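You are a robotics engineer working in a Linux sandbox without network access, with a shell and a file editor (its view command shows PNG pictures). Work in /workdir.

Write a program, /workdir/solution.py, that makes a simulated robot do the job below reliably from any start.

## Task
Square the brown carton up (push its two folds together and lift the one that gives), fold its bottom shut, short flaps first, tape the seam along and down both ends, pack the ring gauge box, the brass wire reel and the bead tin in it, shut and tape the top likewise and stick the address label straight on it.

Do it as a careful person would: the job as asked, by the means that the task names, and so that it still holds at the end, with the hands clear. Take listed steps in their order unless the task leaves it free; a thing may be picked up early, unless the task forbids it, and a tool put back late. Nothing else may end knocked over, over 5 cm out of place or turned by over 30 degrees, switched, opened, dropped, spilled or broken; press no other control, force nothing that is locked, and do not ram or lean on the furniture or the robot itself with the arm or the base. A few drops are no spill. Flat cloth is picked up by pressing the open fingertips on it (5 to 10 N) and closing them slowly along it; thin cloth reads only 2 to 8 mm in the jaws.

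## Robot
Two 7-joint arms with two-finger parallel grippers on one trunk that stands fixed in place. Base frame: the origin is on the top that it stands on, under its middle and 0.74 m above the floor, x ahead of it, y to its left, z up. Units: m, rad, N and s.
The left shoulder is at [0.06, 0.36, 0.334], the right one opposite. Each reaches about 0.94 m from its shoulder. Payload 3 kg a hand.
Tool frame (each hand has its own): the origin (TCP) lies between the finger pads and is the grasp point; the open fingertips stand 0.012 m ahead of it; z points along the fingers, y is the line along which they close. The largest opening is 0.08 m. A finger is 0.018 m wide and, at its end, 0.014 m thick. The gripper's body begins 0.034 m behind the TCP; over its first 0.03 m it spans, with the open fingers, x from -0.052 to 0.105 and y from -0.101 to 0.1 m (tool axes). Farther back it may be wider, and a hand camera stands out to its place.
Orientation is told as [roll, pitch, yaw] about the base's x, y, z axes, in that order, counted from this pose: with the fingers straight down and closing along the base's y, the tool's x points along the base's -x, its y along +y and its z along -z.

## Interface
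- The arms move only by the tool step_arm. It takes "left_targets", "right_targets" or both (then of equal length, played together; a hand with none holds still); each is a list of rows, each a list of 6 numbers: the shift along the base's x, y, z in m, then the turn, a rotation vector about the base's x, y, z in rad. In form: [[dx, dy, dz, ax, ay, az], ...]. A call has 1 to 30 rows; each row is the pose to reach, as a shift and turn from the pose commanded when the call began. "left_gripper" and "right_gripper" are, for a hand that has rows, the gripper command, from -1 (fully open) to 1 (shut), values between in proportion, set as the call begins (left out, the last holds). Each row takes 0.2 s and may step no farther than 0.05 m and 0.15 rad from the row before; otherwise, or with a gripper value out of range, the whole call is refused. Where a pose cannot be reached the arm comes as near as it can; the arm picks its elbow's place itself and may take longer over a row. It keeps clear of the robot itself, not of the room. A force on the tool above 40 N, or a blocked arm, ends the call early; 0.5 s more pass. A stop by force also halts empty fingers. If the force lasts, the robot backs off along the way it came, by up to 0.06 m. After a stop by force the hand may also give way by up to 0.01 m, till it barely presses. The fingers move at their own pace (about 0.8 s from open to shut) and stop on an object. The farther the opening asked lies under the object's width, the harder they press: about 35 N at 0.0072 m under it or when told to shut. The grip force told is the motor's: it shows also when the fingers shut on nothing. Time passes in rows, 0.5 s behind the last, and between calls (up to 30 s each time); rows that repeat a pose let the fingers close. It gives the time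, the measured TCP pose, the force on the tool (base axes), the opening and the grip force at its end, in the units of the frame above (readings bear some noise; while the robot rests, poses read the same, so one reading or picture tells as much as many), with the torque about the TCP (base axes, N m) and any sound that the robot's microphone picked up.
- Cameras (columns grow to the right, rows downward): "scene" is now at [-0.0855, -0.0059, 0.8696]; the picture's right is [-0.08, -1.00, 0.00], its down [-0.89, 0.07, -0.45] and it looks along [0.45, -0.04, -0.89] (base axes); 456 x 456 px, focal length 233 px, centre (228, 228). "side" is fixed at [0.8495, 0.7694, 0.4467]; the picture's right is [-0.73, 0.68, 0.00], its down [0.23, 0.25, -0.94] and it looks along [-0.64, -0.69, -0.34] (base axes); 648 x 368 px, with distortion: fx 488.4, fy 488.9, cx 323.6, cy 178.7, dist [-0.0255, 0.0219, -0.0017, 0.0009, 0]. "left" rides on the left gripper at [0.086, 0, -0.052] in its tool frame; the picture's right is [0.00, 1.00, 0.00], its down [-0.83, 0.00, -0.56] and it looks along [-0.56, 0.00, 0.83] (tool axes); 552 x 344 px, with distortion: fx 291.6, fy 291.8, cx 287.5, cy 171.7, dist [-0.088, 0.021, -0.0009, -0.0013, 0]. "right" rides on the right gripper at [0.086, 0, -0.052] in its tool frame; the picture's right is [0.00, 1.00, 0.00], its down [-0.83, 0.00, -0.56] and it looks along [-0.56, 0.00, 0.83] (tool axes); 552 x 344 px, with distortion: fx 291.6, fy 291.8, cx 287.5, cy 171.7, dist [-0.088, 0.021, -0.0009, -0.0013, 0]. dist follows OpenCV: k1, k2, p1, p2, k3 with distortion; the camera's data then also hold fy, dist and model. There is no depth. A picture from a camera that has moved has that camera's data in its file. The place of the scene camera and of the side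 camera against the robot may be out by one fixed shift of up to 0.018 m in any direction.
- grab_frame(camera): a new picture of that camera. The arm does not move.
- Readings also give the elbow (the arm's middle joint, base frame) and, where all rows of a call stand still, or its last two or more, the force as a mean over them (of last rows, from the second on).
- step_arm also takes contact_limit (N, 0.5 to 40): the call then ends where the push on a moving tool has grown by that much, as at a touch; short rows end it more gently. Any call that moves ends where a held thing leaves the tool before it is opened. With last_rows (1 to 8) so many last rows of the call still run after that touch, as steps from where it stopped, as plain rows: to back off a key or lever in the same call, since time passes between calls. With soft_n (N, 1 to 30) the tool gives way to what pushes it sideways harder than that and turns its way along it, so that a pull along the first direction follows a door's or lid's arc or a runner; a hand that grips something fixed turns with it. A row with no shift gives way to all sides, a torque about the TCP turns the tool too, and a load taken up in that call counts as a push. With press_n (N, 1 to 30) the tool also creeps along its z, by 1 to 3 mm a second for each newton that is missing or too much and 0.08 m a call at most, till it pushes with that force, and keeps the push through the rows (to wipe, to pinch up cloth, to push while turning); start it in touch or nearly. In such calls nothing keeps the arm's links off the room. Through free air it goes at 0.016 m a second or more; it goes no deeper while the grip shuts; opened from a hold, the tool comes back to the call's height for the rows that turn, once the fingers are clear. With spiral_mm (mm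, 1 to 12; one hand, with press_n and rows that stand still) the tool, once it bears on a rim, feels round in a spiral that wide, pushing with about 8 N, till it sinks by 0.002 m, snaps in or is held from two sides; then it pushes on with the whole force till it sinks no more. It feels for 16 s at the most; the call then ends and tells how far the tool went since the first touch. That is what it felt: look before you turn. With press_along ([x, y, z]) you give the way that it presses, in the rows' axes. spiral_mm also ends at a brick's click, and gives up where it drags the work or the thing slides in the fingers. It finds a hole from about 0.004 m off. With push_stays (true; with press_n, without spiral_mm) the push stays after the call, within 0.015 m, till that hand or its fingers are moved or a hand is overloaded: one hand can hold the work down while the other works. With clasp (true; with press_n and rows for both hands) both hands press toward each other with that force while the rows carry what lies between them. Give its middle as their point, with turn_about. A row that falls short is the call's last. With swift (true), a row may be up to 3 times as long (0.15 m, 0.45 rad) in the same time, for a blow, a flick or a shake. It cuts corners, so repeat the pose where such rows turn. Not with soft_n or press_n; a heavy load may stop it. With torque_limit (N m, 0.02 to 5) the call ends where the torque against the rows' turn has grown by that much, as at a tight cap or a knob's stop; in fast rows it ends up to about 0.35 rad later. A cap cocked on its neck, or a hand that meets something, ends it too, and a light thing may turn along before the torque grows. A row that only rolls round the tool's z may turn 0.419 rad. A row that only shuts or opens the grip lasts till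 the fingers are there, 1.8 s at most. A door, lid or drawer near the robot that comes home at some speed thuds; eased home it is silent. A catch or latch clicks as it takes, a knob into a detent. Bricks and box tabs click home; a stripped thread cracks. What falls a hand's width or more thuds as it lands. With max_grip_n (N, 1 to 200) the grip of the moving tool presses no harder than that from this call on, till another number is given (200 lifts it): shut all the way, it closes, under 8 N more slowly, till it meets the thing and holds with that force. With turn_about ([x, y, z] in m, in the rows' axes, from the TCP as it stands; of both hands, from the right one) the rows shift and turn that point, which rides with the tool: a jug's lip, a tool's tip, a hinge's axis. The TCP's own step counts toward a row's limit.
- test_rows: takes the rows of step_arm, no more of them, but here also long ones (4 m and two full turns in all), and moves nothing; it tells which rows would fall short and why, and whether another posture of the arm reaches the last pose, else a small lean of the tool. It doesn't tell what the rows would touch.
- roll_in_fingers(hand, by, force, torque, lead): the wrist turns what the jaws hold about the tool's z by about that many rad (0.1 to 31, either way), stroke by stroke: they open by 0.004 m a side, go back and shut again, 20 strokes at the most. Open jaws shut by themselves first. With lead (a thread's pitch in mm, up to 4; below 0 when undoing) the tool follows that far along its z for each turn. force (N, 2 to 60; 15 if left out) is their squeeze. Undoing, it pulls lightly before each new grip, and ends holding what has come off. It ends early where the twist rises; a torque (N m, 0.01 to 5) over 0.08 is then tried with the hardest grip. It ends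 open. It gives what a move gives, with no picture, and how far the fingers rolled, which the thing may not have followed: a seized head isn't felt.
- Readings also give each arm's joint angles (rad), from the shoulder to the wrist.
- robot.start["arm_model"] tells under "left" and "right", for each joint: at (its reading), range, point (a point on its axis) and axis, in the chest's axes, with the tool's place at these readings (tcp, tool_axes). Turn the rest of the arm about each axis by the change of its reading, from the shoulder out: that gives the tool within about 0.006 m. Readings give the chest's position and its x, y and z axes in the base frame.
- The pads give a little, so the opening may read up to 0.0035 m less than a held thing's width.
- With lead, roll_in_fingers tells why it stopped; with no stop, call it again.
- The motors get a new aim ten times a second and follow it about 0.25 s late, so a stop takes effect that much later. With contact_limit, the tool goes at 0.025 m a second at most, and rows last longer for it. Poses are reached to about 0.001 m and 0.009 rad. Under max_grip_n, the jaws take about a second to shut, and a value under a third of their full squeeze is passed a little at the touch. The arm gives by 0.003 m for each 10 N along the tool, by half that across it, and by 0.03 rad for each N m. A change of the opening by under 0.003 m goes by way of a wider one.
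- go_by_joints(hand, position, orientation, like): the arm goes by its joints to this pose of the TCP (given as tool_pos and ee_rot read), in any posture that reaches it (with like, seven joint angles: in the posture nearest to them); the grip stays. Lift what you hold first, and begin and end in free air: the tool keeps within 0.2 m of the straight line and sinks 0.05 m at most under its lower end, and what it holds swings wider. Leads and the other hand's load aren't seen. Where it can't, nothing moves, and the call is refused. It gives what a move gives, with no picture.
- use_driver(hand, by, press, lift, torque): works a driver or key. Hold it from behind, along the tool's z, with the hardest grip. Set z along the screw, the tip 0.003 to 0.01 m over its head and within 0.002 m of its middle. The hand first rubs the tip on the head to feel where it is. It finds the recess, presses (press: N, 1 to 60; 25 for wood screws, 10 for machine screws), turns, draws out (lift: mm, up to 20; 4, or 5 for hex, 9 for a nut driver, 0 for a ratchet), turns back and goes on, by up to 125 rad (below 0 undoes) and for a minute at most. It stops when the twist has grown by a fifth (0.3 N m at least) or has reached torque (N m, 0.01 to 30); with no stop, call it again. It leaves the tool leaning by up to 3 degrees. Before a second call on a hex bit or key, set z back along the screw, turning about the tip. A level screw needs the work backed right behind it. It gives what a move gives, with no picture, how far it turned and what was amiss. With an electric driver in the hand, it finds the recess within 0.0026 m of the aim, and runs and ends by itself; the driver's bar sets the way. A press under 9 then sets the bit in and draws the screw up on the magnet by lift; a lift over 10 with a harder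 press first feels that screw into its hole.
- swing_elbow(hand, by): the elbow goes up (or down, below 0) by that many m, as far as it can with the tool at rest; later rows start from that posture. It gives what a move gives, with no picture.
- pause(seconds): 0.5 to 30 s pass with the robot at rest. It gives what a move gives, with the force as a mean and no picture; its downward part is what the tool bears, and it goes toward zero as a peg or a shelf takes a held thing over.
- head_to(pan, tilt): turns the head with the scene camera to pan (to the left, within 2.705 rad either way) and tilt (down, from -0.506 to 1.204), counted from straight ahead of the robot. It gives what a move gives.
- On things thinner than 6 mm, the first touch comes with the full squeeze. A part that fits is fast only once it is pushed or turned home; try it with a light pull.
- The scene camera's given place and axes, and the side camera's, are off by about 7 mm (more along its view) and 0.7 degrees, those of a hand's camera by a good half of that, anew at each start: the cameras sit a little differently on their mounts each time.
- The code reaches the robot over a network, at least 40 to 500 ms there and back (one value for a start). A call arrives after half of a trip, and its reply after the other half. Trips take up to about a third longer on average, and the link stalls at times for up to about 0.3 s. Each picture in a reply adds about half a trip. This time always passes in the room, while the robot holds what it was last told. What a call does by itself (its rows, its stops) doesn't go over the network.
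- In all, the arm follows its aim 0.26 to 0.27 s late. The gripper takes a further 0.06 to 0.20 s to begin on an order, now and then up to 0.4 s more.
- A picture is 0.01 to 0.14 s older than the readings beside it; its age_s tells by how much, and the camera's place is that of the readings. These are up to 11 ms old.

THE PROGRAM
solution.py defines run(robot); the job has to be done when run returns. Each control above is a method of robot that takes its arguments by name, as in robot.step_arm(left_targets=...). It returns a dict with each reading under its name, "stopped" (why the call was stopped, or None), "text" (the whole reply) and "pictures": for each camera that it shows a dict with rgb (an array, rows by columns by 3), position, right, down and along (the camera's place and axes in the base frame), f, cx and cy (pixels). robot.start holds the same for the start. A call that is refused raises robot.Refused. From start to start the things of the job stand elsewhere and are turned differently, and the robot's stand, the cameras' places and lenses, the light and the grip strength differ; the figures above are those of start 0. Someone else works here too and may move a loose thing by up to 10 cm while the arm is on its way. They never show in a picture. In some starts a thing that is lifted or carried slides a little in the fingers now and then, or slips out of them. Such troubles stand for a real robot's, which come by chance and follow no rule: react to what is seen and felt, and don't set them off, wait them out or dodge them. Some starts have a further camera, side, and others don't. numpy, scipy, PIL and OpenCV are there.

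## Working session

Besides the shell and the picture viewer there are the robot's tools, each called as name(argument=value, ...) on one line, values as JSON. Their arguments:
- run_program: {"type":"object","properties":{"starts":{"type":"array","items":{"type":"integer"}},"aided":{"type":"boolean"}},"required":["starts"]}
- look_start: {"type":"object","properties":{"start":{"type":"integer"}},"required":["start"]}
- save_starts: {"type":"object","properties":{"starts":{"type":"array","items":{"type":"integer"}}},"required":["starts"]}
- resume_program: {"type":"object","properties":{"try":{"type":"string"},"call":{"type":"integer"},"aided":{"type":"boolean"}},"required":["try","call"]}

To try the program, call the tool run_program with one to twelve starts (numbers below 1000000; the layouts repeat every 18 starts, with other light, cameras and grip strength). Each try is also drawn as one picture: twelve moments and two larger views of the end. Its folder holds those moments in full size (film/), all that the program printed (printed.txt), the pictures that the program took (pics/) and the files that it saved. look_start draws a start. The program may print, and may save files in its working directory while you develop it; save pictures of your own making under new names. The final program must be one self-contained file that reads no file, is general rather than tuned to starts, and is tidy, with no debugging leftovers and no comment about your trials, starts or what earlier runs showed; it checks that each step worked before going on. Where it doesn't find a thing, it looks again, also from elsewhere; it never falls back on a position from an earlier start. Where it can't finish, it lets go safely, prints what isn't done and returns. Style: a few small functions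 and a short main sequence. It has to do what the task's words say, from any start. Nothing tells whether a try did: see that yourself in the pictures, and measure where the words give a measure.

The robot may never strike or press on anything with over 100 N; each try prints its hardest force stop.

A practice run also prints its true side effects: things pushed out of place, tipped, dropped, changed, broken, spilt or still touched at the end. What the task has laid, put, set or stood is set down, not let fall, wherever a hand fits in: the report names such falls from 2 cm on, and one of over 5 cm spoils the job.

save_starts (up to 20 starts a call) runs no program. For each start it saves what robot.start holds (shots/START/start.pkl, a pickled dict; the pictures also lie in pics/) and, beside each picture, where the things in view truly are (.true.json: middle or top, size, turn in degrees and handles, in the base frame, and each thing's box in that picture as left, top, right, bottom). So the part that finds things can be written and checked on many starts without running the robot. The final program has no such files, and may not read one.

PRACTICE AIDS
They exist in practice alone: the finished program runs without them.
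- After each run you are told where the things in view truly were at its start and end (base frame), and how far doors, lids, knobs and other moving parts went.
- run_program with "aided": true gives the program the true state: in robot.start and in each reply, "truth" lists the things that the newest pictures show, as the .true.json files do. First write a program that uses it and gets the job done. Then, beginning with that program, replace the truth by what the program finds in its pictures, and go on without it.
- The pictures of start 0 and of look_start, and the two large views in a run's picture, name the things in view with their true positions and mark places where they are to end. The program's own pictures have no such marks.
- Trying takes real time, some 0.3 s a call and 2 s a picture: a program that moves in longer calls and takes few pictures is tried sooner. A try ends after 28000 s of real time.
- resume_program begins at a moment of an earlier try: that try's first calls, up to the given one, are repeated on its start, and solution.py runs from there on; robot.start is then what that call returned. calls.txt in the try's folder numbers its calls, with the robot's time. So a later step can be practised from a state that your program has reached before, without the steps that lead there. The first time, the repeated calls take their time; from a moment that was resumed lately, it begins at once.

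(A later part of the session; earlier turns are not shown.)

run_program(starts=[18,19,21,22,23,24,27,29,30,31,34], aided=true)

```text
start 18: the program ran to its end; ended at 10 s after 10 calls; force stops 0; side effects: none; picture: runs/040_start18/film.png
truly, at the start (base frame, m): ring gauge box middle [0.359, -0.137, 0.019], turned -79.0 degrees; brown carton inside top [0.299, 0.135, 0.079], turned 90.0 degrees; brass wire reel middle [0.268, -0.113, 0.017], turned -79.0 degrees; bead tin middle [0.284, -0.197, 0.018], turned -79.0 degrees; address label middle [0.08, -0.13, 0.075], turned 90.0 degrees; brown carton back bottom flap middle [0.343, 0.285, 0.011], turned to 0.0 degrees (shut 90.0, open 0.0); brown carton front bottom flap middle [0.343, 0.135, 0.002], turned to 0.0 degrees (shut 90.0, open 0.0); brown carton left bottom flap middle [0.339, 0.105, 0.008], turned to 0.0 degrees (shut 90.0, open 0.0); brown carton right bottom flap middle [0.339, 0.315, 0.004], turned to -0.0 degrees (shut 90.0, open 0.0); brown carton back wall middle [0.254, 0.285, 0.011], turned to 178.0 degrees (shut 90.0, open 0.0); brown carton left wall middle [0.254, 0.105, 0.008], turned to 2.0 degrees (shut 90.0, open 0.0); brown carton right wall middle [0.254, 0.315, 0.004], turned to 2.0 degrees (shut 90.0, open 0.0)
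truly, at the end (base frame, m): ring gauge box middle [0.359, -0.137, 0.019], turned -79.0 degrees; brown carton inside top [0.299, 0.135, 0.079], turned 90.0 degrees; brass wire reel middle [0.268, -0.113, 0.017], turned -79.0 degrees; bead tin middle [0.284, -0.197, 0.018], turned -79.0 degrees; address label middle [0.08, -0.13, 0.075], turned 90.0 degrees; picking tray middle [0.315, -0.146, 0.006], turned -79.0 degrees; label feeder middle [0.054, -0.13, 0.038], turned 90.0 degrees; brown carton back bottom flap middle [0.343, 0.285, 0.011], turned to 0.0 degrees (shut 90.0, open 0.0); brown carton front bottom flap middle [0.343, 0.135, 0.002], turned to 0.0 degrees (shut 90.0, open 0.0); brown carton right bottom flap middle [0.339, 0.315, 0.004], turned to -0.0 degrees (shut 90.0, open 0.0); brown carton left bottom flap middle [0.339, 0.105, 0.008], turned to 0.0 degrees (shut 90.0, open 0.0); brown carton back wall middle [0.254, 0.285, 0.011], turned to 178.0 degrees (shut 90.0, open 0.0); brown carton left wall middle [0.254, 0.105, 0.008], turned to 2.0 degrees (shut 90.0, open 0.0); brown carton right wall middle [0.254, 0.315, 0.004], turned to 2.0 degrees (shut 90.0, open 0.0); brown carton left top flap middle [0.169, 0.105, 0.008], turned to 0.0 degrees (shut 90.0, open 0.0); brown carton back top flap middle [0.165, 0.285, 0.011], turned to 0.0 degrees (shut 90.0, open 0.0)
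truly, parts that move: brown carton back bottom flap turns from 90 (shut) to 0 (open) degrees: 0 at the start, 0 to 0 on the way, 0 at the end; brown carton front bottom flap turns from 90 (shut) to 0 (open) degrees: 0 at the start, 0 to 0 on the way, 0 at the end; brown carton left bottom flap turns from 90 (shut) to 0 (open) degrees: 0 at the start, 0 to 0 on the way, 0 at the end; brown carton right bottom flap turns from 90 (shut) to 0 (open) degrees: -0 at the start, -0 to -0 on the way, -0 at the end; brown carton back wall turns from 90 (shut) to 0 (open) degrees: 178 at the start, 178 to 178 on the way, 178 at the end; brown carton left wall turns from 90 (shut) to 0 (open) degrees: 2 at the start, 2 to 2 on the way, 2 at the end; brown carton right wall turns from 90 (shut) to 0 (open) degrees: 2 at the start, 2 to 2 on the way, 2 at the end; brown carton back top flap turns from 90 (shut) to 0 (open) degrees: 0 at the start, 0 to 0 on the way, 0 at the end
== collect at call 0
== end at call 10

start 19: the program ran to its end; ended at 13 s after 10 calls; force stops 0; side effects: none; picture: runs/040_start19/film.png
truly, at the start (base frame, m): ring gauge box middle [0.325, -0.152, 0.019], turned -4.0 degrees; brown carton inside top [0.299, 0.135, 0.079], turned 90.0 degrees; brass wire reel middle [0.277, -0.234, 0.017], turned -4.0 degrees; bead tin middle [0.363, -0.24, 0.018], turned -4.0 degrees; address label middle [0.08, -0.13, 0.075], turned 90.0 degrees; brown carton back bottom flap middle [0.343, 0.285, 0.011], turned to 0.0 degrees (shut 90.0, open 0.0); brown carton front bottom flap middle [0.343, 0.135, 0.002], turned to 0.0 degrees (shut 90.0, open 0.0)
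truly, at the end (base frame, m): ring gauge box middle [0.325, -0.152, 0.019], turned -4.0 degrees; brown carton inside top [0.299, 0.135, 0.079], turned 90.0 degrees; brass wire reel middle [0.277, -0.234, 0.017], turned -4.0 degrees; bead tin middle [0.363, -0.24, 0.018], turned -4.0 degrees; address label middle [0.08, -0.13, 0.075], turned 90.0 degrees; picking tray middle [0.322, -0.197, 0.006], turned -4.0 degrees; label feeder middle [0.054, -0.13, 0.038], turned 90.0 degrees; brown carton back bottom flap middle [0.343, 0.285, 0.011], turned to 0.0 degrees (shut 90.0, open 0.0); brown carton front bottom flap middle [0.343, 0.135, 0.002], turned to 0.0 degrees (shut 90.0, open 0.0); brown carton left bottom flap middle [0.339, 0.105, 0.008], turned to 0.0 degrees (shut 90.0, open 0.0); brown carton back wall middle [0.254, 0.285, 0.011], turned to 178.0 degrees (shut 90.0, open 0.0); brown carton left wall middle [0.254, 0.105, 0.008], turned to 2.0 degrees (shut 90.0, open 0.0); brown carton left top flap middle [0.169, 0.105, 0.008], turned to 0.0 degrees (shut 90.0, open 0.0); brown carton back top flap middle [0.165, 0.285, 0.011], turned to 0.0 degrees (shut 90.0, open 0.0); brown carton front top flap middle [0.165, 0.135, 0.002], turned to 0.0 degrees (shut 90.0, open 0.0); red tape gun middle [0.214, 0.54, 0.029], turned -170.0 degrees
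truly, parts that move: brown carton back bottom flap turns from 90 (shut) to 0 (open) degrees: 0 at the start, 0 to 0 on the way, 0 at the end; brown carton front bottom flap turns from 90 (shut) to 0 (open) degrees: 0 at the start, 0 to 0 on the way, 0 at the end; brown carton back wall turns from 90 (shut) to 0 (open) degrees: 178 at the start, 178 to 178 on the way, 178 at the end; brown carton left bottom flap turns from 90 (shut) to 0 (open) degrees: 0 at the start, 0 to 0 on the way, 0 at the end; brown carton back top flap turns from 90 (shut) to 0 (open) degrees: 0 at the start, 0 to 0 on the way, 0 at the end; brown carton left wall turns from 90 (shut) to 0 (open) degrees: 2 at the start, 2 to 2 on the way, 2 at the end; brown carton left top flap turns from 90 (shut) to 0 (open) degrees: 0 at the start, 0 to 0 on the way, 0 at the end; brown carton right wall turns from 90 (shut) to 0 (open) degrees: 2 at the start, 2 to 2 on the way, 2 at the end
== collect at call 0
== end at call 10

start 21: the program ran to its end; ended at 11 s after 10 calls; force stops 0; side effects: none; picture: runs/040_start21/film.png
truly, at the start (base frame, m): brown carton middle [0.096, -0.185, 0.002], turned -90.0 degrees; ring gauge box middle [0.057, 0.128, 0.019], turned 179.0 degrees; brown carton inside top [0.051, -0.185, 0.079], turned -90.0 degrees; brass wire reel middle [0.101, 0.212, 0.017], turned 179.0 degrees; bead tin middle [0.015, 0.214, 0.018], turned 179.0 degrees; address label middle [0.27, 0.08, 0.075], turned -90.0 degrees; carton leaflet middle [0.516, -0.26, 0.133], turned -90.0 degrees; brown carton back top flap middle [0.185, -0.335, 0.011], turned to 0.0 degrees (shut 90.0, open 0.0); label feeder middle [0.296, 0.08, 0.038], turned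 -90.0 degrees; red tape gun middle [0.136, -0.59, 0.029], turned 10.0 degrees
truly, at the end (base frame, m): brown carton middle [0.096, -0.185, 0.002], turned -90.0 degrees; ring gauge box middle [0.057, 0.128, 0.019], turned 179.0 degrees; brown carton inside top [0.051, -0.185, 0.079], turned -90.0 degrees; brass wire reel middle [0.101, 0.212, 0.017], turned 179.0 degrees; bead tin middle [0.015, 0.214, 0.018], turned 179.0 degrees; address label middle [0.27, 0.08, 0.075], turned -90.0 degrees; carton leaflet middle [0.516, -0.26, 0.133], turned -90.0 degrees; brown carton left top flap middle [0.181, -0.155, 0.008], turned to 0.0 degrees (shut 90.0, open 0.0); brown carton front top flap middle [0.185, -0.185, 0.002], turned to 0.0 degrees (shut 90.0, open 0.0); brown carton back top flap middle [0.185, -0.335, 0.011], turned to 0.0 degrees (shut 90.0, open 0.0); brown carton left wall middle [0.096, -0.155, 0.008], turned to 2.0 degrees (shut 90.0, open 0.0); label feeder middle [0.296, 0.08, 0.038], turned -90.0 degrees; brown carton back wall middle [0.096, -0.335, 0.011], turned to 178.0 degrees (shut 90.0, open 0.0); brown carton left bottom flap middle [0.011, -0.155, 0.008], turned to 0.0 degrees (shut 90.0, open 0.0); brown carton front bottom flap middle [0.007, -0.185, 0.002], turned to 0.0 degrees (shut 90.0, open 0.0); brown carton back bottom flap middle [0.007, -0.335, 0.011], turned to 0.0 degrees (shut 90.0, open 0.0)
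truly, parts that move: brown carton back top flap turns from 90 (shut) to 0 (open) degrees: 0 at the start, 0 to 0 on the way, 0 at the end; brown carton front top flap turns from 90 (shut) to 0 (open) degrees: 0 at the start, 0 to 0 on the way, 0 at the end; brown carton left top flap turns from 90 (shut) to 0 (open) degrees: 0 at the start, 0 to 0 on the way, 0 at the end; brown carton back wall turns from 90 (shut) to 0 (open) degrees: 178 at the start, 178 to 178 on the way, 178 at the end; brown carton left wall turns from 90 (shut) to 0 (open) degrees: 2 at the start, 2 to 2 on the way, 2 at the end; brown carton right top flap turns from 90 (shut) to 0 (open) degrees: -0 at the start, -0 to -0 on the way, -0 at the end; brown carton right wall turns from 90 (shut) to 0 (open) degrees: 2 at the start, 2 to 2 on the way, 2 at the end; brown carton left bottom flap turns from 90 (shut) to 0 (open) degrees: 0 at the start, 0 to 0 on the way, 0 at the end
== collect at call 0
== end at call 10

start 22: the program ran to its end; ended at 14 s after 10 calls; force stops 0; side effects: none; picture: runs/040_start22/film.png
truly, at the start (base frame, m): ring gauge box middle [0.086, 0.197, 0.019], turned 1.0 degrees; brown carton inside top [0.04, -0.161, 0.079], turned -103.0 degrees; brass wire reel middle [0.046, 0.11, 0.017], turned 1.0 degrees; bead tin middle [0.132, 0.113, 0.018], turned 1.0 degrees; address label middle [0.25, 0.057, 0.075], turned -105.0 degrees; carton leaflet middle [0.513, -0.234, 0.133], turned -82.0 degrees; label feeder middle [0.275, 0.05, 0.038], turned -105.0 degrees; red tape gun middle [0.145, -0.546, 0.029], turned -3.0 degrees
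truly, at the end (base frame, m): brown carton middle [0.083, -0.171, 0.002], turned -103.0 degrees; ring gauge box middle [0.086, 0.197, 0.019], turned 1.0 degrees; brown carton inside top [0.04, -0.161, 0.079], turned -103.0 degrees; brass wire reel middle [0.046, 0.11, 0.017], turned 1.0 degrees; bead tin middle [0.132, 0.113, 0.018], turned 1.0 degrees; address label middle [0.25, 0.057, 0.075], turned -105.0 degrees; carton leaflet middle [0.513, -0.234, 0.133], turned -82.0 degrees; brown carton left top flap middle [0.173, -0.16, 0.008], turned to 0.0 degrees (shut 90.0, open 0.0); brown carton front top flap middle [0.17, -0.19, 0.002], turned to 0.0 degrees (shut 90.0, open 0.0); label feeder middle [0.275, 0.05, 0.038], turned -105.0 degrees; brown carton left wall middle [0.09, -0.142, 0.008], turned to 2.0 degrees (shut 90.0, open 0.0); brown carton back top flap middle [0.137, -0.337, 0.011], turned to 0.0 degrees (shut 90.0, open 0.0); brown carton back wall middle [0.051, -0.317, 0.011], turned to 178.0 degrees (shut 90.0, open 0.0); brown carton left bottom flap middle [0.007, -0.123, 0.008], turned to 0.0 degrees (shut 90.0, open 0.0); brown carton front bottom flap middle [-0.004, -0.152, 0.002], turned to 0.0 degrees (shut 90.0, open 0.0)
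truly, parts that move: brown carton left top flap turns from 90 (shut) to 0 (open) degrees: 0 at the start, 0 to 0 on the way, 0 at the end; brown carton front top flap turns from 90 (shut) to 0 (open) degrees: 0 at the start, 0 to 0 on the way, 0 at the end; brown carton back top flap turns from 90 (shut) to 0 (open) degrees: 0 at the start, 0 to 0 on the way, 0 at the end; brown carton left wall turns from 90 (shut) to 0 (open) degrees: 2 at the start, 2 to 2 on the way, 2 at the end; brown carton right top flap turns from 90 (shut) to 0 (open) degrees: -0 at the start, -0 to -0 on the way, -0 at the end; brown carton back wall turns from 90 (shut) to 0 (open) degrees: 178 at the start, 178 to 178 on the way, 178 at the end; brown carton left bottom flap turns from 90 (shut) to 0 (open) degrees: 0 at the start, 0 to 0 on the way, 0 at the end; brown carton front bottom flap turns from 90 (shut) to 0 (open) degrees: 0 at the start, 0 to 0 on the way, 0 at the end
== collect at call 0
== end at call 10

start 23: the program ran to its end; ended at 9 s after 10 calls; force stops 0; side effects: none; picture: runs/040_start23/film.png
truly, at the start (base frame, m): brown carton middle [0.06, 0.162, 0.002], turned 151.0 degrees; ring gauge box middle [0.315, 0.031, 0.019], turned 31.0 degrees; brown carton inside top [0.081, 0.201, 0.079], turned 151.0 degrees; brass wire reel middle [0.322, -0.064, 0.017], turned 31.0 degrees; bead tin middle [0.396, -0.02, 0.018], turned 31.0 degrees; address label middle [0.16, -0.09, 0.075], turned 104.0 degrees; picking tray middle [0.338, -0.008, 0.006], turned 31.0 degrees; brown carton left bottom flap middle [0.127, 0.222, 0.008], turned to 0.0 degrees (shut 90.0, open 0.0); brown carton front bottom flap middle [0.103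, 0.24, 0.002], turned to 0.0 degrees (shut 90.0, open 0.0)
truly, at the end (base frame, m): brown carton middle [0.06, 0.162, 0.002], turned 151.0 degrees; ring gauge box middle [0.315, 0.031, 0.019], turned 31.0 degrees; brown carton inside top [0.081, 0.201, 0.079], turned 151.0 degrees; brass wire reel middle [0.322, -0.064, 0.017], turned 31.0 degrees; bead tin middle [0.396, -0.02, 0.018], turned 31.0 degrees; address label middle [0.16, -0.09, 0.075], turned 104.0 degrees; picking tray middle [0.338, -0.008, 0.006], turned 31.0 degrees; label feeder middle [0.135, -0.097, 0.038], turned 104.0 degrees
truly, parts that move: brown carton left bottom flap turns from 90 (shut) to 0 (open) degrees: 0 at the start, 0 to 0 on the way, 0 at the end; brown carton front bottom flap turns from 90 (shut) to 0 (open) degrees: 0 at the start, 0 to 0 on the way, 0 at the end; brown carton left wall turns from 90 (shut) to 0 (open) degrees: 2 at the start, 2 to 2 on the way, 2 at the end; brown carton left top flap turns from 90 (shut) to 0 (open) degrees: 0 at the start, 0 to 0 on the way, 0 at the end; brown carton front top flap turns from 90 (shut) to 0 (open) degrees: 0 at the start, 0 to 0 on the way, 0 at the end
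== collect at call 0
== end at call 10

start 24: the program ran to its end; ended at 9 s after 10 calls; force stops 0; side effects: none; picture: runs/040_start24/film.png
truly, at the start (base frame, m): brown carton middle [0.287, 0.174, 0.002], turned 94.0 degrees; ring gauge box middle [0.271, -0.22, 0.019], turned -117.0 degrees; brown carton inside top [0.332, 0.178, 0.079], turned 94.0 degrees; brass wire reel middle [0.215, -0.144, 0.017], turned -117.0 degrees; bead tin middle [0.176, -0.22, 0.018], turned -117.0 degrees; address label middle [0.044, -0.146, 0.075], turned 91.0 degrees; picking tray middle [0.231, -0.199, 0.006], turned -117.0 degrees; brown carton back bottom flap middle [0.364, 0.33, 0.011], turned to 0.0 degrees (shut 90.0, open 0.0); brown carton front bottom flap middle [0.376, 0.181, 0.002], turned to 0.0 degrees (shut 90.0, open 0.0); brown carton left bottom flap middle [0.374, 0.151, 0.008], turned to 0.0 degrees (shut 90.0, open 0.0)
truly, at the end (base frame, m): brown carton middle [0.287, 0.174, 0.002], turned 94.0 degrees; ring gauge box middle [0.271, -0.22, 0.019], turned -117.0 degrees; brown carton inside top [0.332, 0.178, 0.079], turned 94.0 degrees; brass wire reel middle [0.215, -0.144, 0.017], turned -117.0 degrees; bead tin middle [0.176, -0.22, 0.018], turned -117.0 degrees; address label middle [0.044, -0.146, 0.075], turned 91.0 degrees; picking tray middle [0.231, -0.199, 0.006], turned -117.0 degrees; label feeder middle [0.018, -0.146, 0.038], turned 91.0 degrees; brown carton left bottom flap middle [0.374, 0.151, 0.008], turned to 0.0 degrees (shut 90.0, open 0.0); brown carton front bottom flap middle [0.376, 0.181, 0.002], turned to 0.0 degrees (shut 90.0, open 0.0); brown carton left wall middle [0.289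, 0.144, 0.008], turned to 2.0 degrees (shut 90.0, open 0.0); brown carton back bottom flap middle [0.364, 0.33, 0.011], turned to 0.0 degrees (shut 90.0, open 0.0); brown carton back wall middle [0.276, 0.324, 0.011], turned to 178.0 degrees (shut 90.0, open 0.0); brown carton left top flap middle [0.205, 0.138, 0.008], turned to 0.0 degrees (shut 90.0, open 0.0); brown carton front top flap middle [0.198, 0.168, 0.002], turned to 0.0 degrees (shut 90.0, open 0.0); brown carton back top flap middle [0.187, 0.317, 0.011], turned to 0.0 degrees (shut 90.0, open 0.0)
truly, parts that move: brown carton back bottom flap turns from 90 (shut) to 0 (open) degrees: 0 at the start, 0 to 0 on the way, 0 at the end; brown carton front bottom flap turns from 90 (shut) to 0 (open) degrees: 0 at the start, 0 to 0 on the way, 0 at the end; brown carton left bottom flap turns from 90 (shut) to 0 (open) degrees: 0 at the start, 0 to 0 on the way, 0 at the end; brown carton back wall turns from 90 (shut) to 0 (open) degrees: 178 at the start, 178 to 178 on the way, 178 at the end; brown carton left wall turns from 90 (shut) to 0 (open) degrees: 2 at the start, 2 to 2 on the way, 2 at the end; brown carton back top flap turns from 90 (shut) to 0 (open) degrees: 0 at the start, 0 to 0 on the way, 0 at the end; brown carton front top flap turns from 90 (shut) to 0 (open) degrees: 0 at the start, 0 to 0 on the way, 0 at the end; brown carton left top flap turns from 90 (shut) to 0 (open) degrees: 0 at the start, 0 to 0 on the way, 0 at the end
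== collect at call 0
== end at call 10

start 27: the program ran to its end; ended at 11 s after 10 calls; force stops 0; side effects: none; picture: runs/040_start27/film.png
truly, at the start (base frame, m): brown carton middle [0.299, 0.159, 0.002], turned 104.0 degrees; ring gauge box middle [0.231, -0.128, 0.019], turned 85.0 degrees; brown carton inside top [0.342, 0.17, 0.079], turned 104.0 degrees; brass wire reel middle [0.312, -0.177, 0.017], turned 85.0 degrees; bead tin middle [0.319, -0.091, 0.018], turned 85.0 degrees; address label middle [0.079, -0.166, 0.075], turned 108.0 degrees; brown carton back bottom flap middle [0.348, 0.326, 0.011], turned to 0.0 degrees (shut 90.0, open 0.0); picking tray middle [0.276, -0.132, 0.006], turned 85.0 degrees; brown carton front bottom flap middle [0.385, 0.181, 0.002], turned to 0.0 degrees (shut 90.0, open 0.0); brown carton left bottom flap middle [0.389, 0.151, 0.008], turned to 0.0 degrees (shut 90.0, open 0.0); brown carton back wall middle [0.262, 0.305, 0.011], turned to 178.0 degrees (shut 90.0, open 0.0); brown carton left wall middle [0.306, 0.13, 0.008], turned to 2.0 degrees (shut 90.0, open 0.0)
truly, at the end (base frame, m): brown carton middle [0.299, 0.159, 0.002], turned 104.0 degrees; ring gauge box middle [0.231, -0.128, 0.019], turned 85.0 degrees; brown carton inside top [0.342, 0.17, 0.079], turned 104.0 degrees; brass wire reel middle [0.312, -0.177, 0.017], turned 85.0 degrees; bead tin middle [0.319, -0.091, 0.018], turned 85.0 degrees; address label middle [0.079, -0.166, 0.075], turned 108.0 degrees; picking tray middle [0.276, -0.132, 0.006], turned 85.0 degrees; label feeder middle [0.054, -0.174, 0.038], turned 108.0 degrees; brown carton left bottom flap middle [0.389, 0.151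, 0.008], turned to 0.0 degrees (shut 90.0, open 0.0); brown carton front bottom flap middle [0.385, 0.181, 0.002], turned to 0.0 degrees (shut 90.0, open 0.0); brown carton back bottom flap middle [0.348, 0.326, 0.011], turned to 0.0 degrees (shut 90.0, open 0.0); brown carton left wall middle [0.306, 0.13, 0.008], turned to 2.0 degrees (shut 90.0, open 0.0); brown carton back wall middle [0.262, 0.305, 0.011], turned to 178.0 degrees (shut 90.0, open 0.0); brown carton left top flap middle [0.224, 0.109, 0.008], turned to 0.0 degrees (shut 90.0, open 0.0); brown carton front top flap middle [0.213, 0.138, 0.002], turned to 0.0 degrees (shut 90.0, open 0.0); brown carton back top flap middle [0.176, 0.283, 0.011], turned to 0.0 degrees (shut 90.0, open 0.0)
truly, parts that move: brown carton back bottom flap turns from 90 (shut) to 0 (open) degrees: 0 at the start, 0 to 0 on the way, 0 at the end; brown carton front bottom flap turns from 90 (shut) to 0 (open) degrees: 0 at the start, 0 to 0 on the way, 0 at the end; brown carton left bottom flap turns from 90 (shut) to 0 (open) degrees: 0 at the start, 0 to 0 on the way, 0 at the end; brown carton back wall turns from 90 (shut) to 0 (open) degrees: 178 at the start, 178 to 178 on the way, 178 at the end; brown carton left wall turns from 90 (shut) to 0 (open) degrees: 2 at the start, 2 to 2 on the way, 2 at the end; brown carton back top flap turns from 90 (shut) to 0 (open) degrees: 0 at the start, 0 to 0 on the way, 0 at the end; brown carton front top flap turns from 90 (shut) to 0 (open) degrees: 0 at the start, 0 to 0 on the way, 0 at the end; brown carton left top flap turns from 90 (shut) to 0 (open) degrees: 0 at the start, 0 to 0 on the way, 0 at the end
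== collect at call 0
== end at call 10

start 29: the program ran to its end; ended at 9 s after 10 calls; force stops 0; side effects: none; picture: runs/040_start29/film.png
truly, at the start (base frame, m): brown carton middle [0.156, 0.158, 0.002], turned 60.0 degrees; ring gauge box middle [0.204, -0.205, 0.019], turned 148.0 degrees; brown carton inside top [0.195, 0.136, 0.079], turned 60.0 degrees; brass wire reel middle [0.285, -0.156, 0.017], turned 148.0 degrees; bead tin middle [0.212, -0.11, 0.018], turned 148.0 degrees; address label middle [0.04, -0.133, 0.075], turned 83.0 degrees; brown carton right bottom flap middle [0.321, 0.27, 0.004], turned to -0.0 degrees (shut 90.0, open 0.0); brown carton back bottom flap middle [0.309, 0.242, 0.011], turned to 0.0 degrees (shut 90.0, open 0.0); brown carton back wall middle [0.232, 0.287, 0.011], turned to 178.0 degrees (shut 90.0, open 0.0)
truly, at the end (base frame, m): brown carton middle [0.156, 0.158, 0.002], turned 60.0 degrees; ring gauge box middle [0.204, -0.205, 0.019], turned 148.0 degrees; brown carton inside top [0.195, 0.136, 0.079], turned 60.0 degrees; brass wire reel middle [0.285, -0.156, 0.017], turned 148.0 degrees; bead tin middle [0.212, -0.11, 0.018], turned 148.0 degrees; address label middle [0.04, -0.133, 0.075], turned 83.0 degrees; picking tray middle [0.228, -0.167, 0.006], turned 148.0 degrees; label feeder middle [0.014, -0.13, 0.038], turned 83.0 degrees; brown carton back bottom flap middle [0.309, 0.242, 0.011], turned to 0.0 degrees (shut 90.0, open 0.0); brown carton right bottom flap middle [0.321, 0.27, 0.004], turned to -0.0 degrees (shut 90.0, open 0.0); brown carton left bottom flap middle [0.214, 0.089, 0.008], turned to 0.0 degrees (shut 90.0, open 0.0); brown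 carton back wall middle [0.232, 0.287, 0.011], turned to 178.0 degrees (shut 90.0, open 0.0); brown carton front bottom flap middle [0.233, 0.113, 0.002], turned to 0.0 degrees (shut 90.0, open 0.0); brown carton left wall middle [0.141, 0.132, 0.008], turned to 2.0 degrees (shut 90.0, open 0.0); brown carton back top flap middle [0.156, 0.332, 0.011], turned to 0.0 degrees (shut 90.0, open 0.0); brown carton front top flap middle [0.08, 0.203, 0.002], turned to 0.0 degrees (shut 90.0, open 0.0)
truly, parts that move: brown carton right bottom flap turns from 90 (shut) to 0 (open) degrees: -0 at the start, -0 to -0 on the way, -0 at the end; brown carton back bottom flap turns from 90 (shut) to 0 (open) degrees: 0 at the start, 0 to 0 on the way, 0 at the end; brown carton back wall turns from 90 (shut) to 0 (open) degrees: 178 at the start, 178 to 178 on the way, 178 at the end; brown carton back top flap turns from 90 (shut) to 0 (open) degrees: 0 at the start, 0 to 0 on the way, 0 at the end; brown carton front bottom flap turns from 90 (shut) to 0 (open) degrees: 0 at the start, 0 to 0 on the way, 0 at the end; brown carton left bottom flap turns from 90 (shut) to 0 (open) degrees: 0 at the start, 0 to 0 on the way, 0 at the end; brown carton right top flap turns from 90 (shut) to 0 (open) degrees: -0 at the start, -0 to -0 on the way, -0 at the end; brown carton right wall turns from 90 (shut) to 0 (open) degrees: 2 at the start, 2 to 2 on the way, 2 at the end
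== collect at call 0
== end at call 10

start 30: the program ran to its end; ended at 10 s after 10 calls; force stops 0; side effects: none; picture: runs/040_start30/film.png
truly, at the start (base frame, m): ring gauge box middle [0.215, -0.108, 0.019], turned 2.0 degrees; brown carton inside top [0.198, 0.079, 0.079], turned 56.0 degrees; brass wire reel middle [0.176, -0.194, 0.017], turned 2.0 degrees; bead tin middle [0.261, -0.192, 0.018], turned 2.0 degrees; address label middle [0.038, -0.181, 0.075], turned 84.0 degrees; brown carton right bottom flap middle [0.332, 0.205, 0.004], turned to -0.0 degrees (shut 90.0, open 0.0); brown carton back bottom flap middle [0.318, 0.178, 0.011], turned to 0.0 degrees (shut 90.0, open 0.0)
truly, at the end (base frame, m): brown carton middle [0.161, 0.104, 0.002], turned 56.0 degrees; ring gauge box middle [0.215, -0.108, 0.019], turned 2.0 degrees; brown carton inside top [0.198, 0.079, 0.079], turned 56.0 degrees; brass wire reel middle [0.176, -0.194, 0.017], turned 2.0 degrees; bead tin middle [0.261, -0.192, 0.018], turned 2.0 degrees; address label middle [0.038, -0.181, 0.075], turned 84.0 degrees; picking tray middle [0.216, -0.153, 0.006], turned 2.0 degrees; brown carton left bottom flap middle [0.214, 0.031, 0.008], turned to 0.0 degrees (shut 90.0, open 0.0); brown carton front bottom flap middle [0.234, 0.054, 0.002], turned to 0.0 degrees (shut 90.0, open 0.0); brown carton back bottom flap middle [0.318, 0.178, 0.011], turned to 0.0 degrees (shut 90.0, open 0.0); label feeder middle [0.012, -0.179, 0.038], turned 84.0 degrees; brown carton right bottom flap middle [0.332, 0.205, 0.004], turned to -0.0 degrees (shut 90.0, open 0.0); brown carton back wall middle [0.244, 0.228, 0.011], turned to 178.0 degrees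 (shut 90.0, open 0.0); brown carton left wall middle [0.144, 0.079, 0.008], turned to 2.0 degrees (shut 90.0, open 0.0); brown carton back top flap middle [0.171, 0.277, 0.011], turned to 0.0 degrees (shut 90.0, open 0.0); brown carton left top flap middle [0.073, 0.126, 0.008], turned to 0.0 degrees (shut 90.0, open 0.0)
truly, parts that move: brown carton right bottom flap turns from 90 (shut) to 0 (open) degrees: -0 at the start, -0 to -0 on the way, -0 at the end; brown carton back bottom flap turns from 90 (shut) to 0 (open) degrees: 0 at the start, 0 to 0 on the way, 0 at the end; brown carton back wall turns from 90 (shut) to 0 (open) degrees: 178 at the start, 178 to 178 on the way, 178 at the end; brown carton back top flap turns from 90 (shut) to 0 (open) degrees: 0 at the start, 0 to 0 on the way, 0 at the end; brown carton left bottom flap turns from 90 (shut) to 0 (open) degrees: 0 at the start, 0 to 0 on the way, 0 at the end; brown carton front bottom flap turns from 90 (shut) to 0 (open) degrees: 0 at the start, 0 to 0 on the way, 0 at the end; brown carton left wall turns from 90 (shut) to 0 (open) degrees: 2 at the start, 2 to 2 on the way, 2 at the end; brown carton right top flap turns from 90 (shut) to 0 (open) degrees: -0 at the start, -0 to -0 on the way, -0 at the end
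== collect at call 0
== end at call 10

start 31: the program ran to its end; ended at 10 s after 10 calls; force stops 0; side effects: none; picture: runs/040_start31/film.png
truly, at the start (base frame, m): brown carton middle [0.153, 0.143, 0.002], turned 96.0 degrees; ring gauge box middle [0.213, -0.097, 0.019], turned -18.0 degrees; brown carton inside top [0.197, 0.148, 0.079], turned 96.0 degrees; brass wire reel middle [0.147, -0.165, 0.017], turned -18.0 degrees; bead tin middle [0.228, -0.192, 0.018], turned -18.0 degrees; address label middle [0.008, -0.171, 0.075], turned 67.0 degrees; picking tray middle [0.199, -0.14, 0.006], turned -18.0 degrees
truly, at the end (base frame, m): brown carton middle [0.153, 0.143, 0.002], turned 96.0 degrees; ring gauge box middle [0.213, -0.097, 0.019], turned -18.0 degrees; brown carton inside top [0.197, 0.148, 0.079], turned 96.0 degrees; brass wire reel middle [0.147, -0.165, 0.017], turned -18.0 degrees; bead tin middle [0.228, -0.192, 0.018], turned -18.0 degrees; address label middle [0.008, -0.171, 0.075], turned 67.0 degrees; picking tray middle [0.199, -0.14, 0.006], turned -18.0 degrees; label feeder middle [-0.016, -0.161, 0.038], turned 67.0 degrees; brown carton front bottom flap middle [0.241, 0.153, 0.002], turned to 0.0 degrees (shut 90.0, open 0.0); brown carton back bottom flap middle [0.225, 0.302, 0.011], turned to 0.0 degrees (shut 90.0, open 0.0); brown carton left bottom flap middle [0.241, 0.122, 0.008], turned to 0.0 degrees (shut 90.0, open 0.0); brown carton left wall middle [0.156, 0.113, 0.008], turned to 2.0 degrees (shut 90.0, open 0.0); brown carton left top flap middle [0.072, 0.104, 0.008], turned to 0.0 degrees (shut 90.0, open 0.0); brown carton back wall middle [0.136, 0.292, 0.011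], turned to 178.0 degrees (shut 90.0, open 0.0); brown carton front top flap middle [0.065, 0.133, 0.002], turned to 0.0 degrees (shut 90.0, open 0.0); brown carton back top flap middle [0.048, 0.282, 0.011], turned to 0.0 degrees (shut 90.0, open 0.0)
truly, parts that move: brown carton back bottom flap turns from 90 (shut) to 0 (open) degrees: 0 at the start, 0 to 0 on the way, 0 at the end; brown carton front bottom flap turns from 90 (shut) to 0 (open) degrees: 0 at the start, 0 to 0 on the way, 0 at the end; brown carton left bottom flap turns from 90 (shut) to 0 (open) degrees: 0 at the start, 0 to 0 on the way, 0 at the end; brown carton back wall turns from 90 (shut) to 0 (open) degrees: 178 at the start, 178 to 178 on the way, 178 at the end; brown carton right bottom flap turns from 90 (shut) to 0 (open) degrees: -0 at the start, -0 to -0 on the way, -0 at the end; brown carton right wall turns from 90 (shut) to 0 (open) degrees: 2 at the start, 2 to 2 on the way, 2 at the end; brown carton left wall turns from 90 (shut) to 0 (open) degrees: 2 at the start, 2 to 2 on the way, 2 at the end; brown carton left top flap turns from 90 (shut) to 0 (open) degrees: 0 at the start, 0 to 0 on the way, 0 at the end
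== collect at call 0
== end at call 10

start 34: the program ran to its end; ended at 11 s after 10 calls; force stops 0; side effects: none; picture: runs/040_start34/film.png
truly, at the start (base frame, m): brown carton middle [0.204, 0.135, 0.002], turned 90.0 degrees; ring gauge box middle [0.304, -0.124, 0.019], turned -107.0 degrees; brown carton inside top [0.249, 0.135, 0.079], turned 90.0 degrees; brass wire reel middle [0.235, -0.059, 0.017], turned -107.0 degrees; bead tin middle [0.21, -0.141, 0.018], turned -107.0 degrees; address label middle [0.03, -0.13, 0.075], turned 90.0 degrees; brown carton back bottom flap middle [0.293, 0.285, 0.011], turned to 0.0 degrees (shut 90.0, open 0.0); brown carton front bottom flap middle [0.293, 0.135, 0.002], turned to 0.0 degrees (shut 90.0, open 0.0); brown carton left bottom flap middle [0.289, 0.105, 0.008], turned to 0.0 degrees (shut 90.0, open 0.0); brown carton back wall middle [0.204, 0.285, 0.011], turned to 178.0 degrees (shut 90.0, open 0.0); brown carton left wall middle [0.204, 0.105, 0.008], turned to 2.0 degrees (shut 90.0, open 0.0)
truly, at the end (base frame, m): brown carton middle [0.204, 0.135, 0.002], turned 90.0 degrees; ring gauge box middle [0.304, -0.124, 0.019], turned -107.0 degrees; brown carton inside top [0.249, 0.135, 0.079], turned 90.0 degrees; brass wire reel middle [0.235, -0.059, 0.017], turned -107.0 degrees; bead tin middle [0.21, -0.141, 0.018], turned -107.0 degrees; address label middle [0.03, -0.13, 0.075], turned 90.0 degrees; picking tray middle [0.261, -0.111, 0.006], turned -107.0 degrees; label feeder middle [0.004, -0.13, 0.038], turned 90.0 degrees; brown carton back bottom flap middle [0.293, 0.285, 0.011], turned to 0.0 degrees (shut 90.0, open 0.0); brown carton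 front bottom flap middle [0.293, 0.135, 0.002], turned to 0.0 degrees (shut 90.0, open 0.0); brown carton left bottom flap middle [0.289, 0.105, 0.008], turned to 0.0 degrees (shut 90.0, open 0.0); brown carton left wall middle [0.204, 0.105, 0.008], turned to 2.0 degrees (shut 90.0, open 0.0); brown carton back wall middle [0.204, 0.285, 0.011], turned to 178.0 degrees (shut 90.0, open 0.0); brown carton left top flap middle [0.119, 0.105, 0.008], turned to 0.0 degrees (shut 90.0, open 0.0); brown carton front top flap middle [0.115, 0.135, 0.002], turned to 0.0 degrees (shut 90.0, open 0.0); brown carton back top flap middle [0.115, 0.285, 0.011], turned to 0.0 degrees (shut 90.0, open 0.0)
truly, parts that move: brown carton back bottom flap turns from 90 (shut) to 0 (open) degrees: 0 at the start, 0 to 0 on the way, 0 at the end; brown carton front bottom flap turns from 90 (shut) to 0 (open) degrees: 0 at the start, 0 to 0 on the way, 0 at the end; brown carton left bottom flap turns from 90 (shut) to 0 (open) degrees: 0 at the start, 0 to 0 on the way, 0 at the end; brown carton back wall turns from 90 (shut) to 0 (open) degrees: 178 at the start, 178 to 178 on the way, 178 at the end; brown carton left wall turns from 90 (shut) to 0 (open) degrees: 2 at the start, 2 to 2 on the way, 2 at the end; brown carton back top flap turns from 90 (shut) to 0 (open) degrees: 0 at the start, 0 to 0 on the way, 0 at the end; brown carton right bottom flap turns from 90 (shut) to 0 (open) degrees: -0 at the start, -0 to -0 on the way, -0 at the end; brown carton right wall turns from 90 (shut) to 0 (open) degrees: 2 at the start, 2 to 2 on the way, 2 at the end
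== collect at call 0
== end at call 10
```

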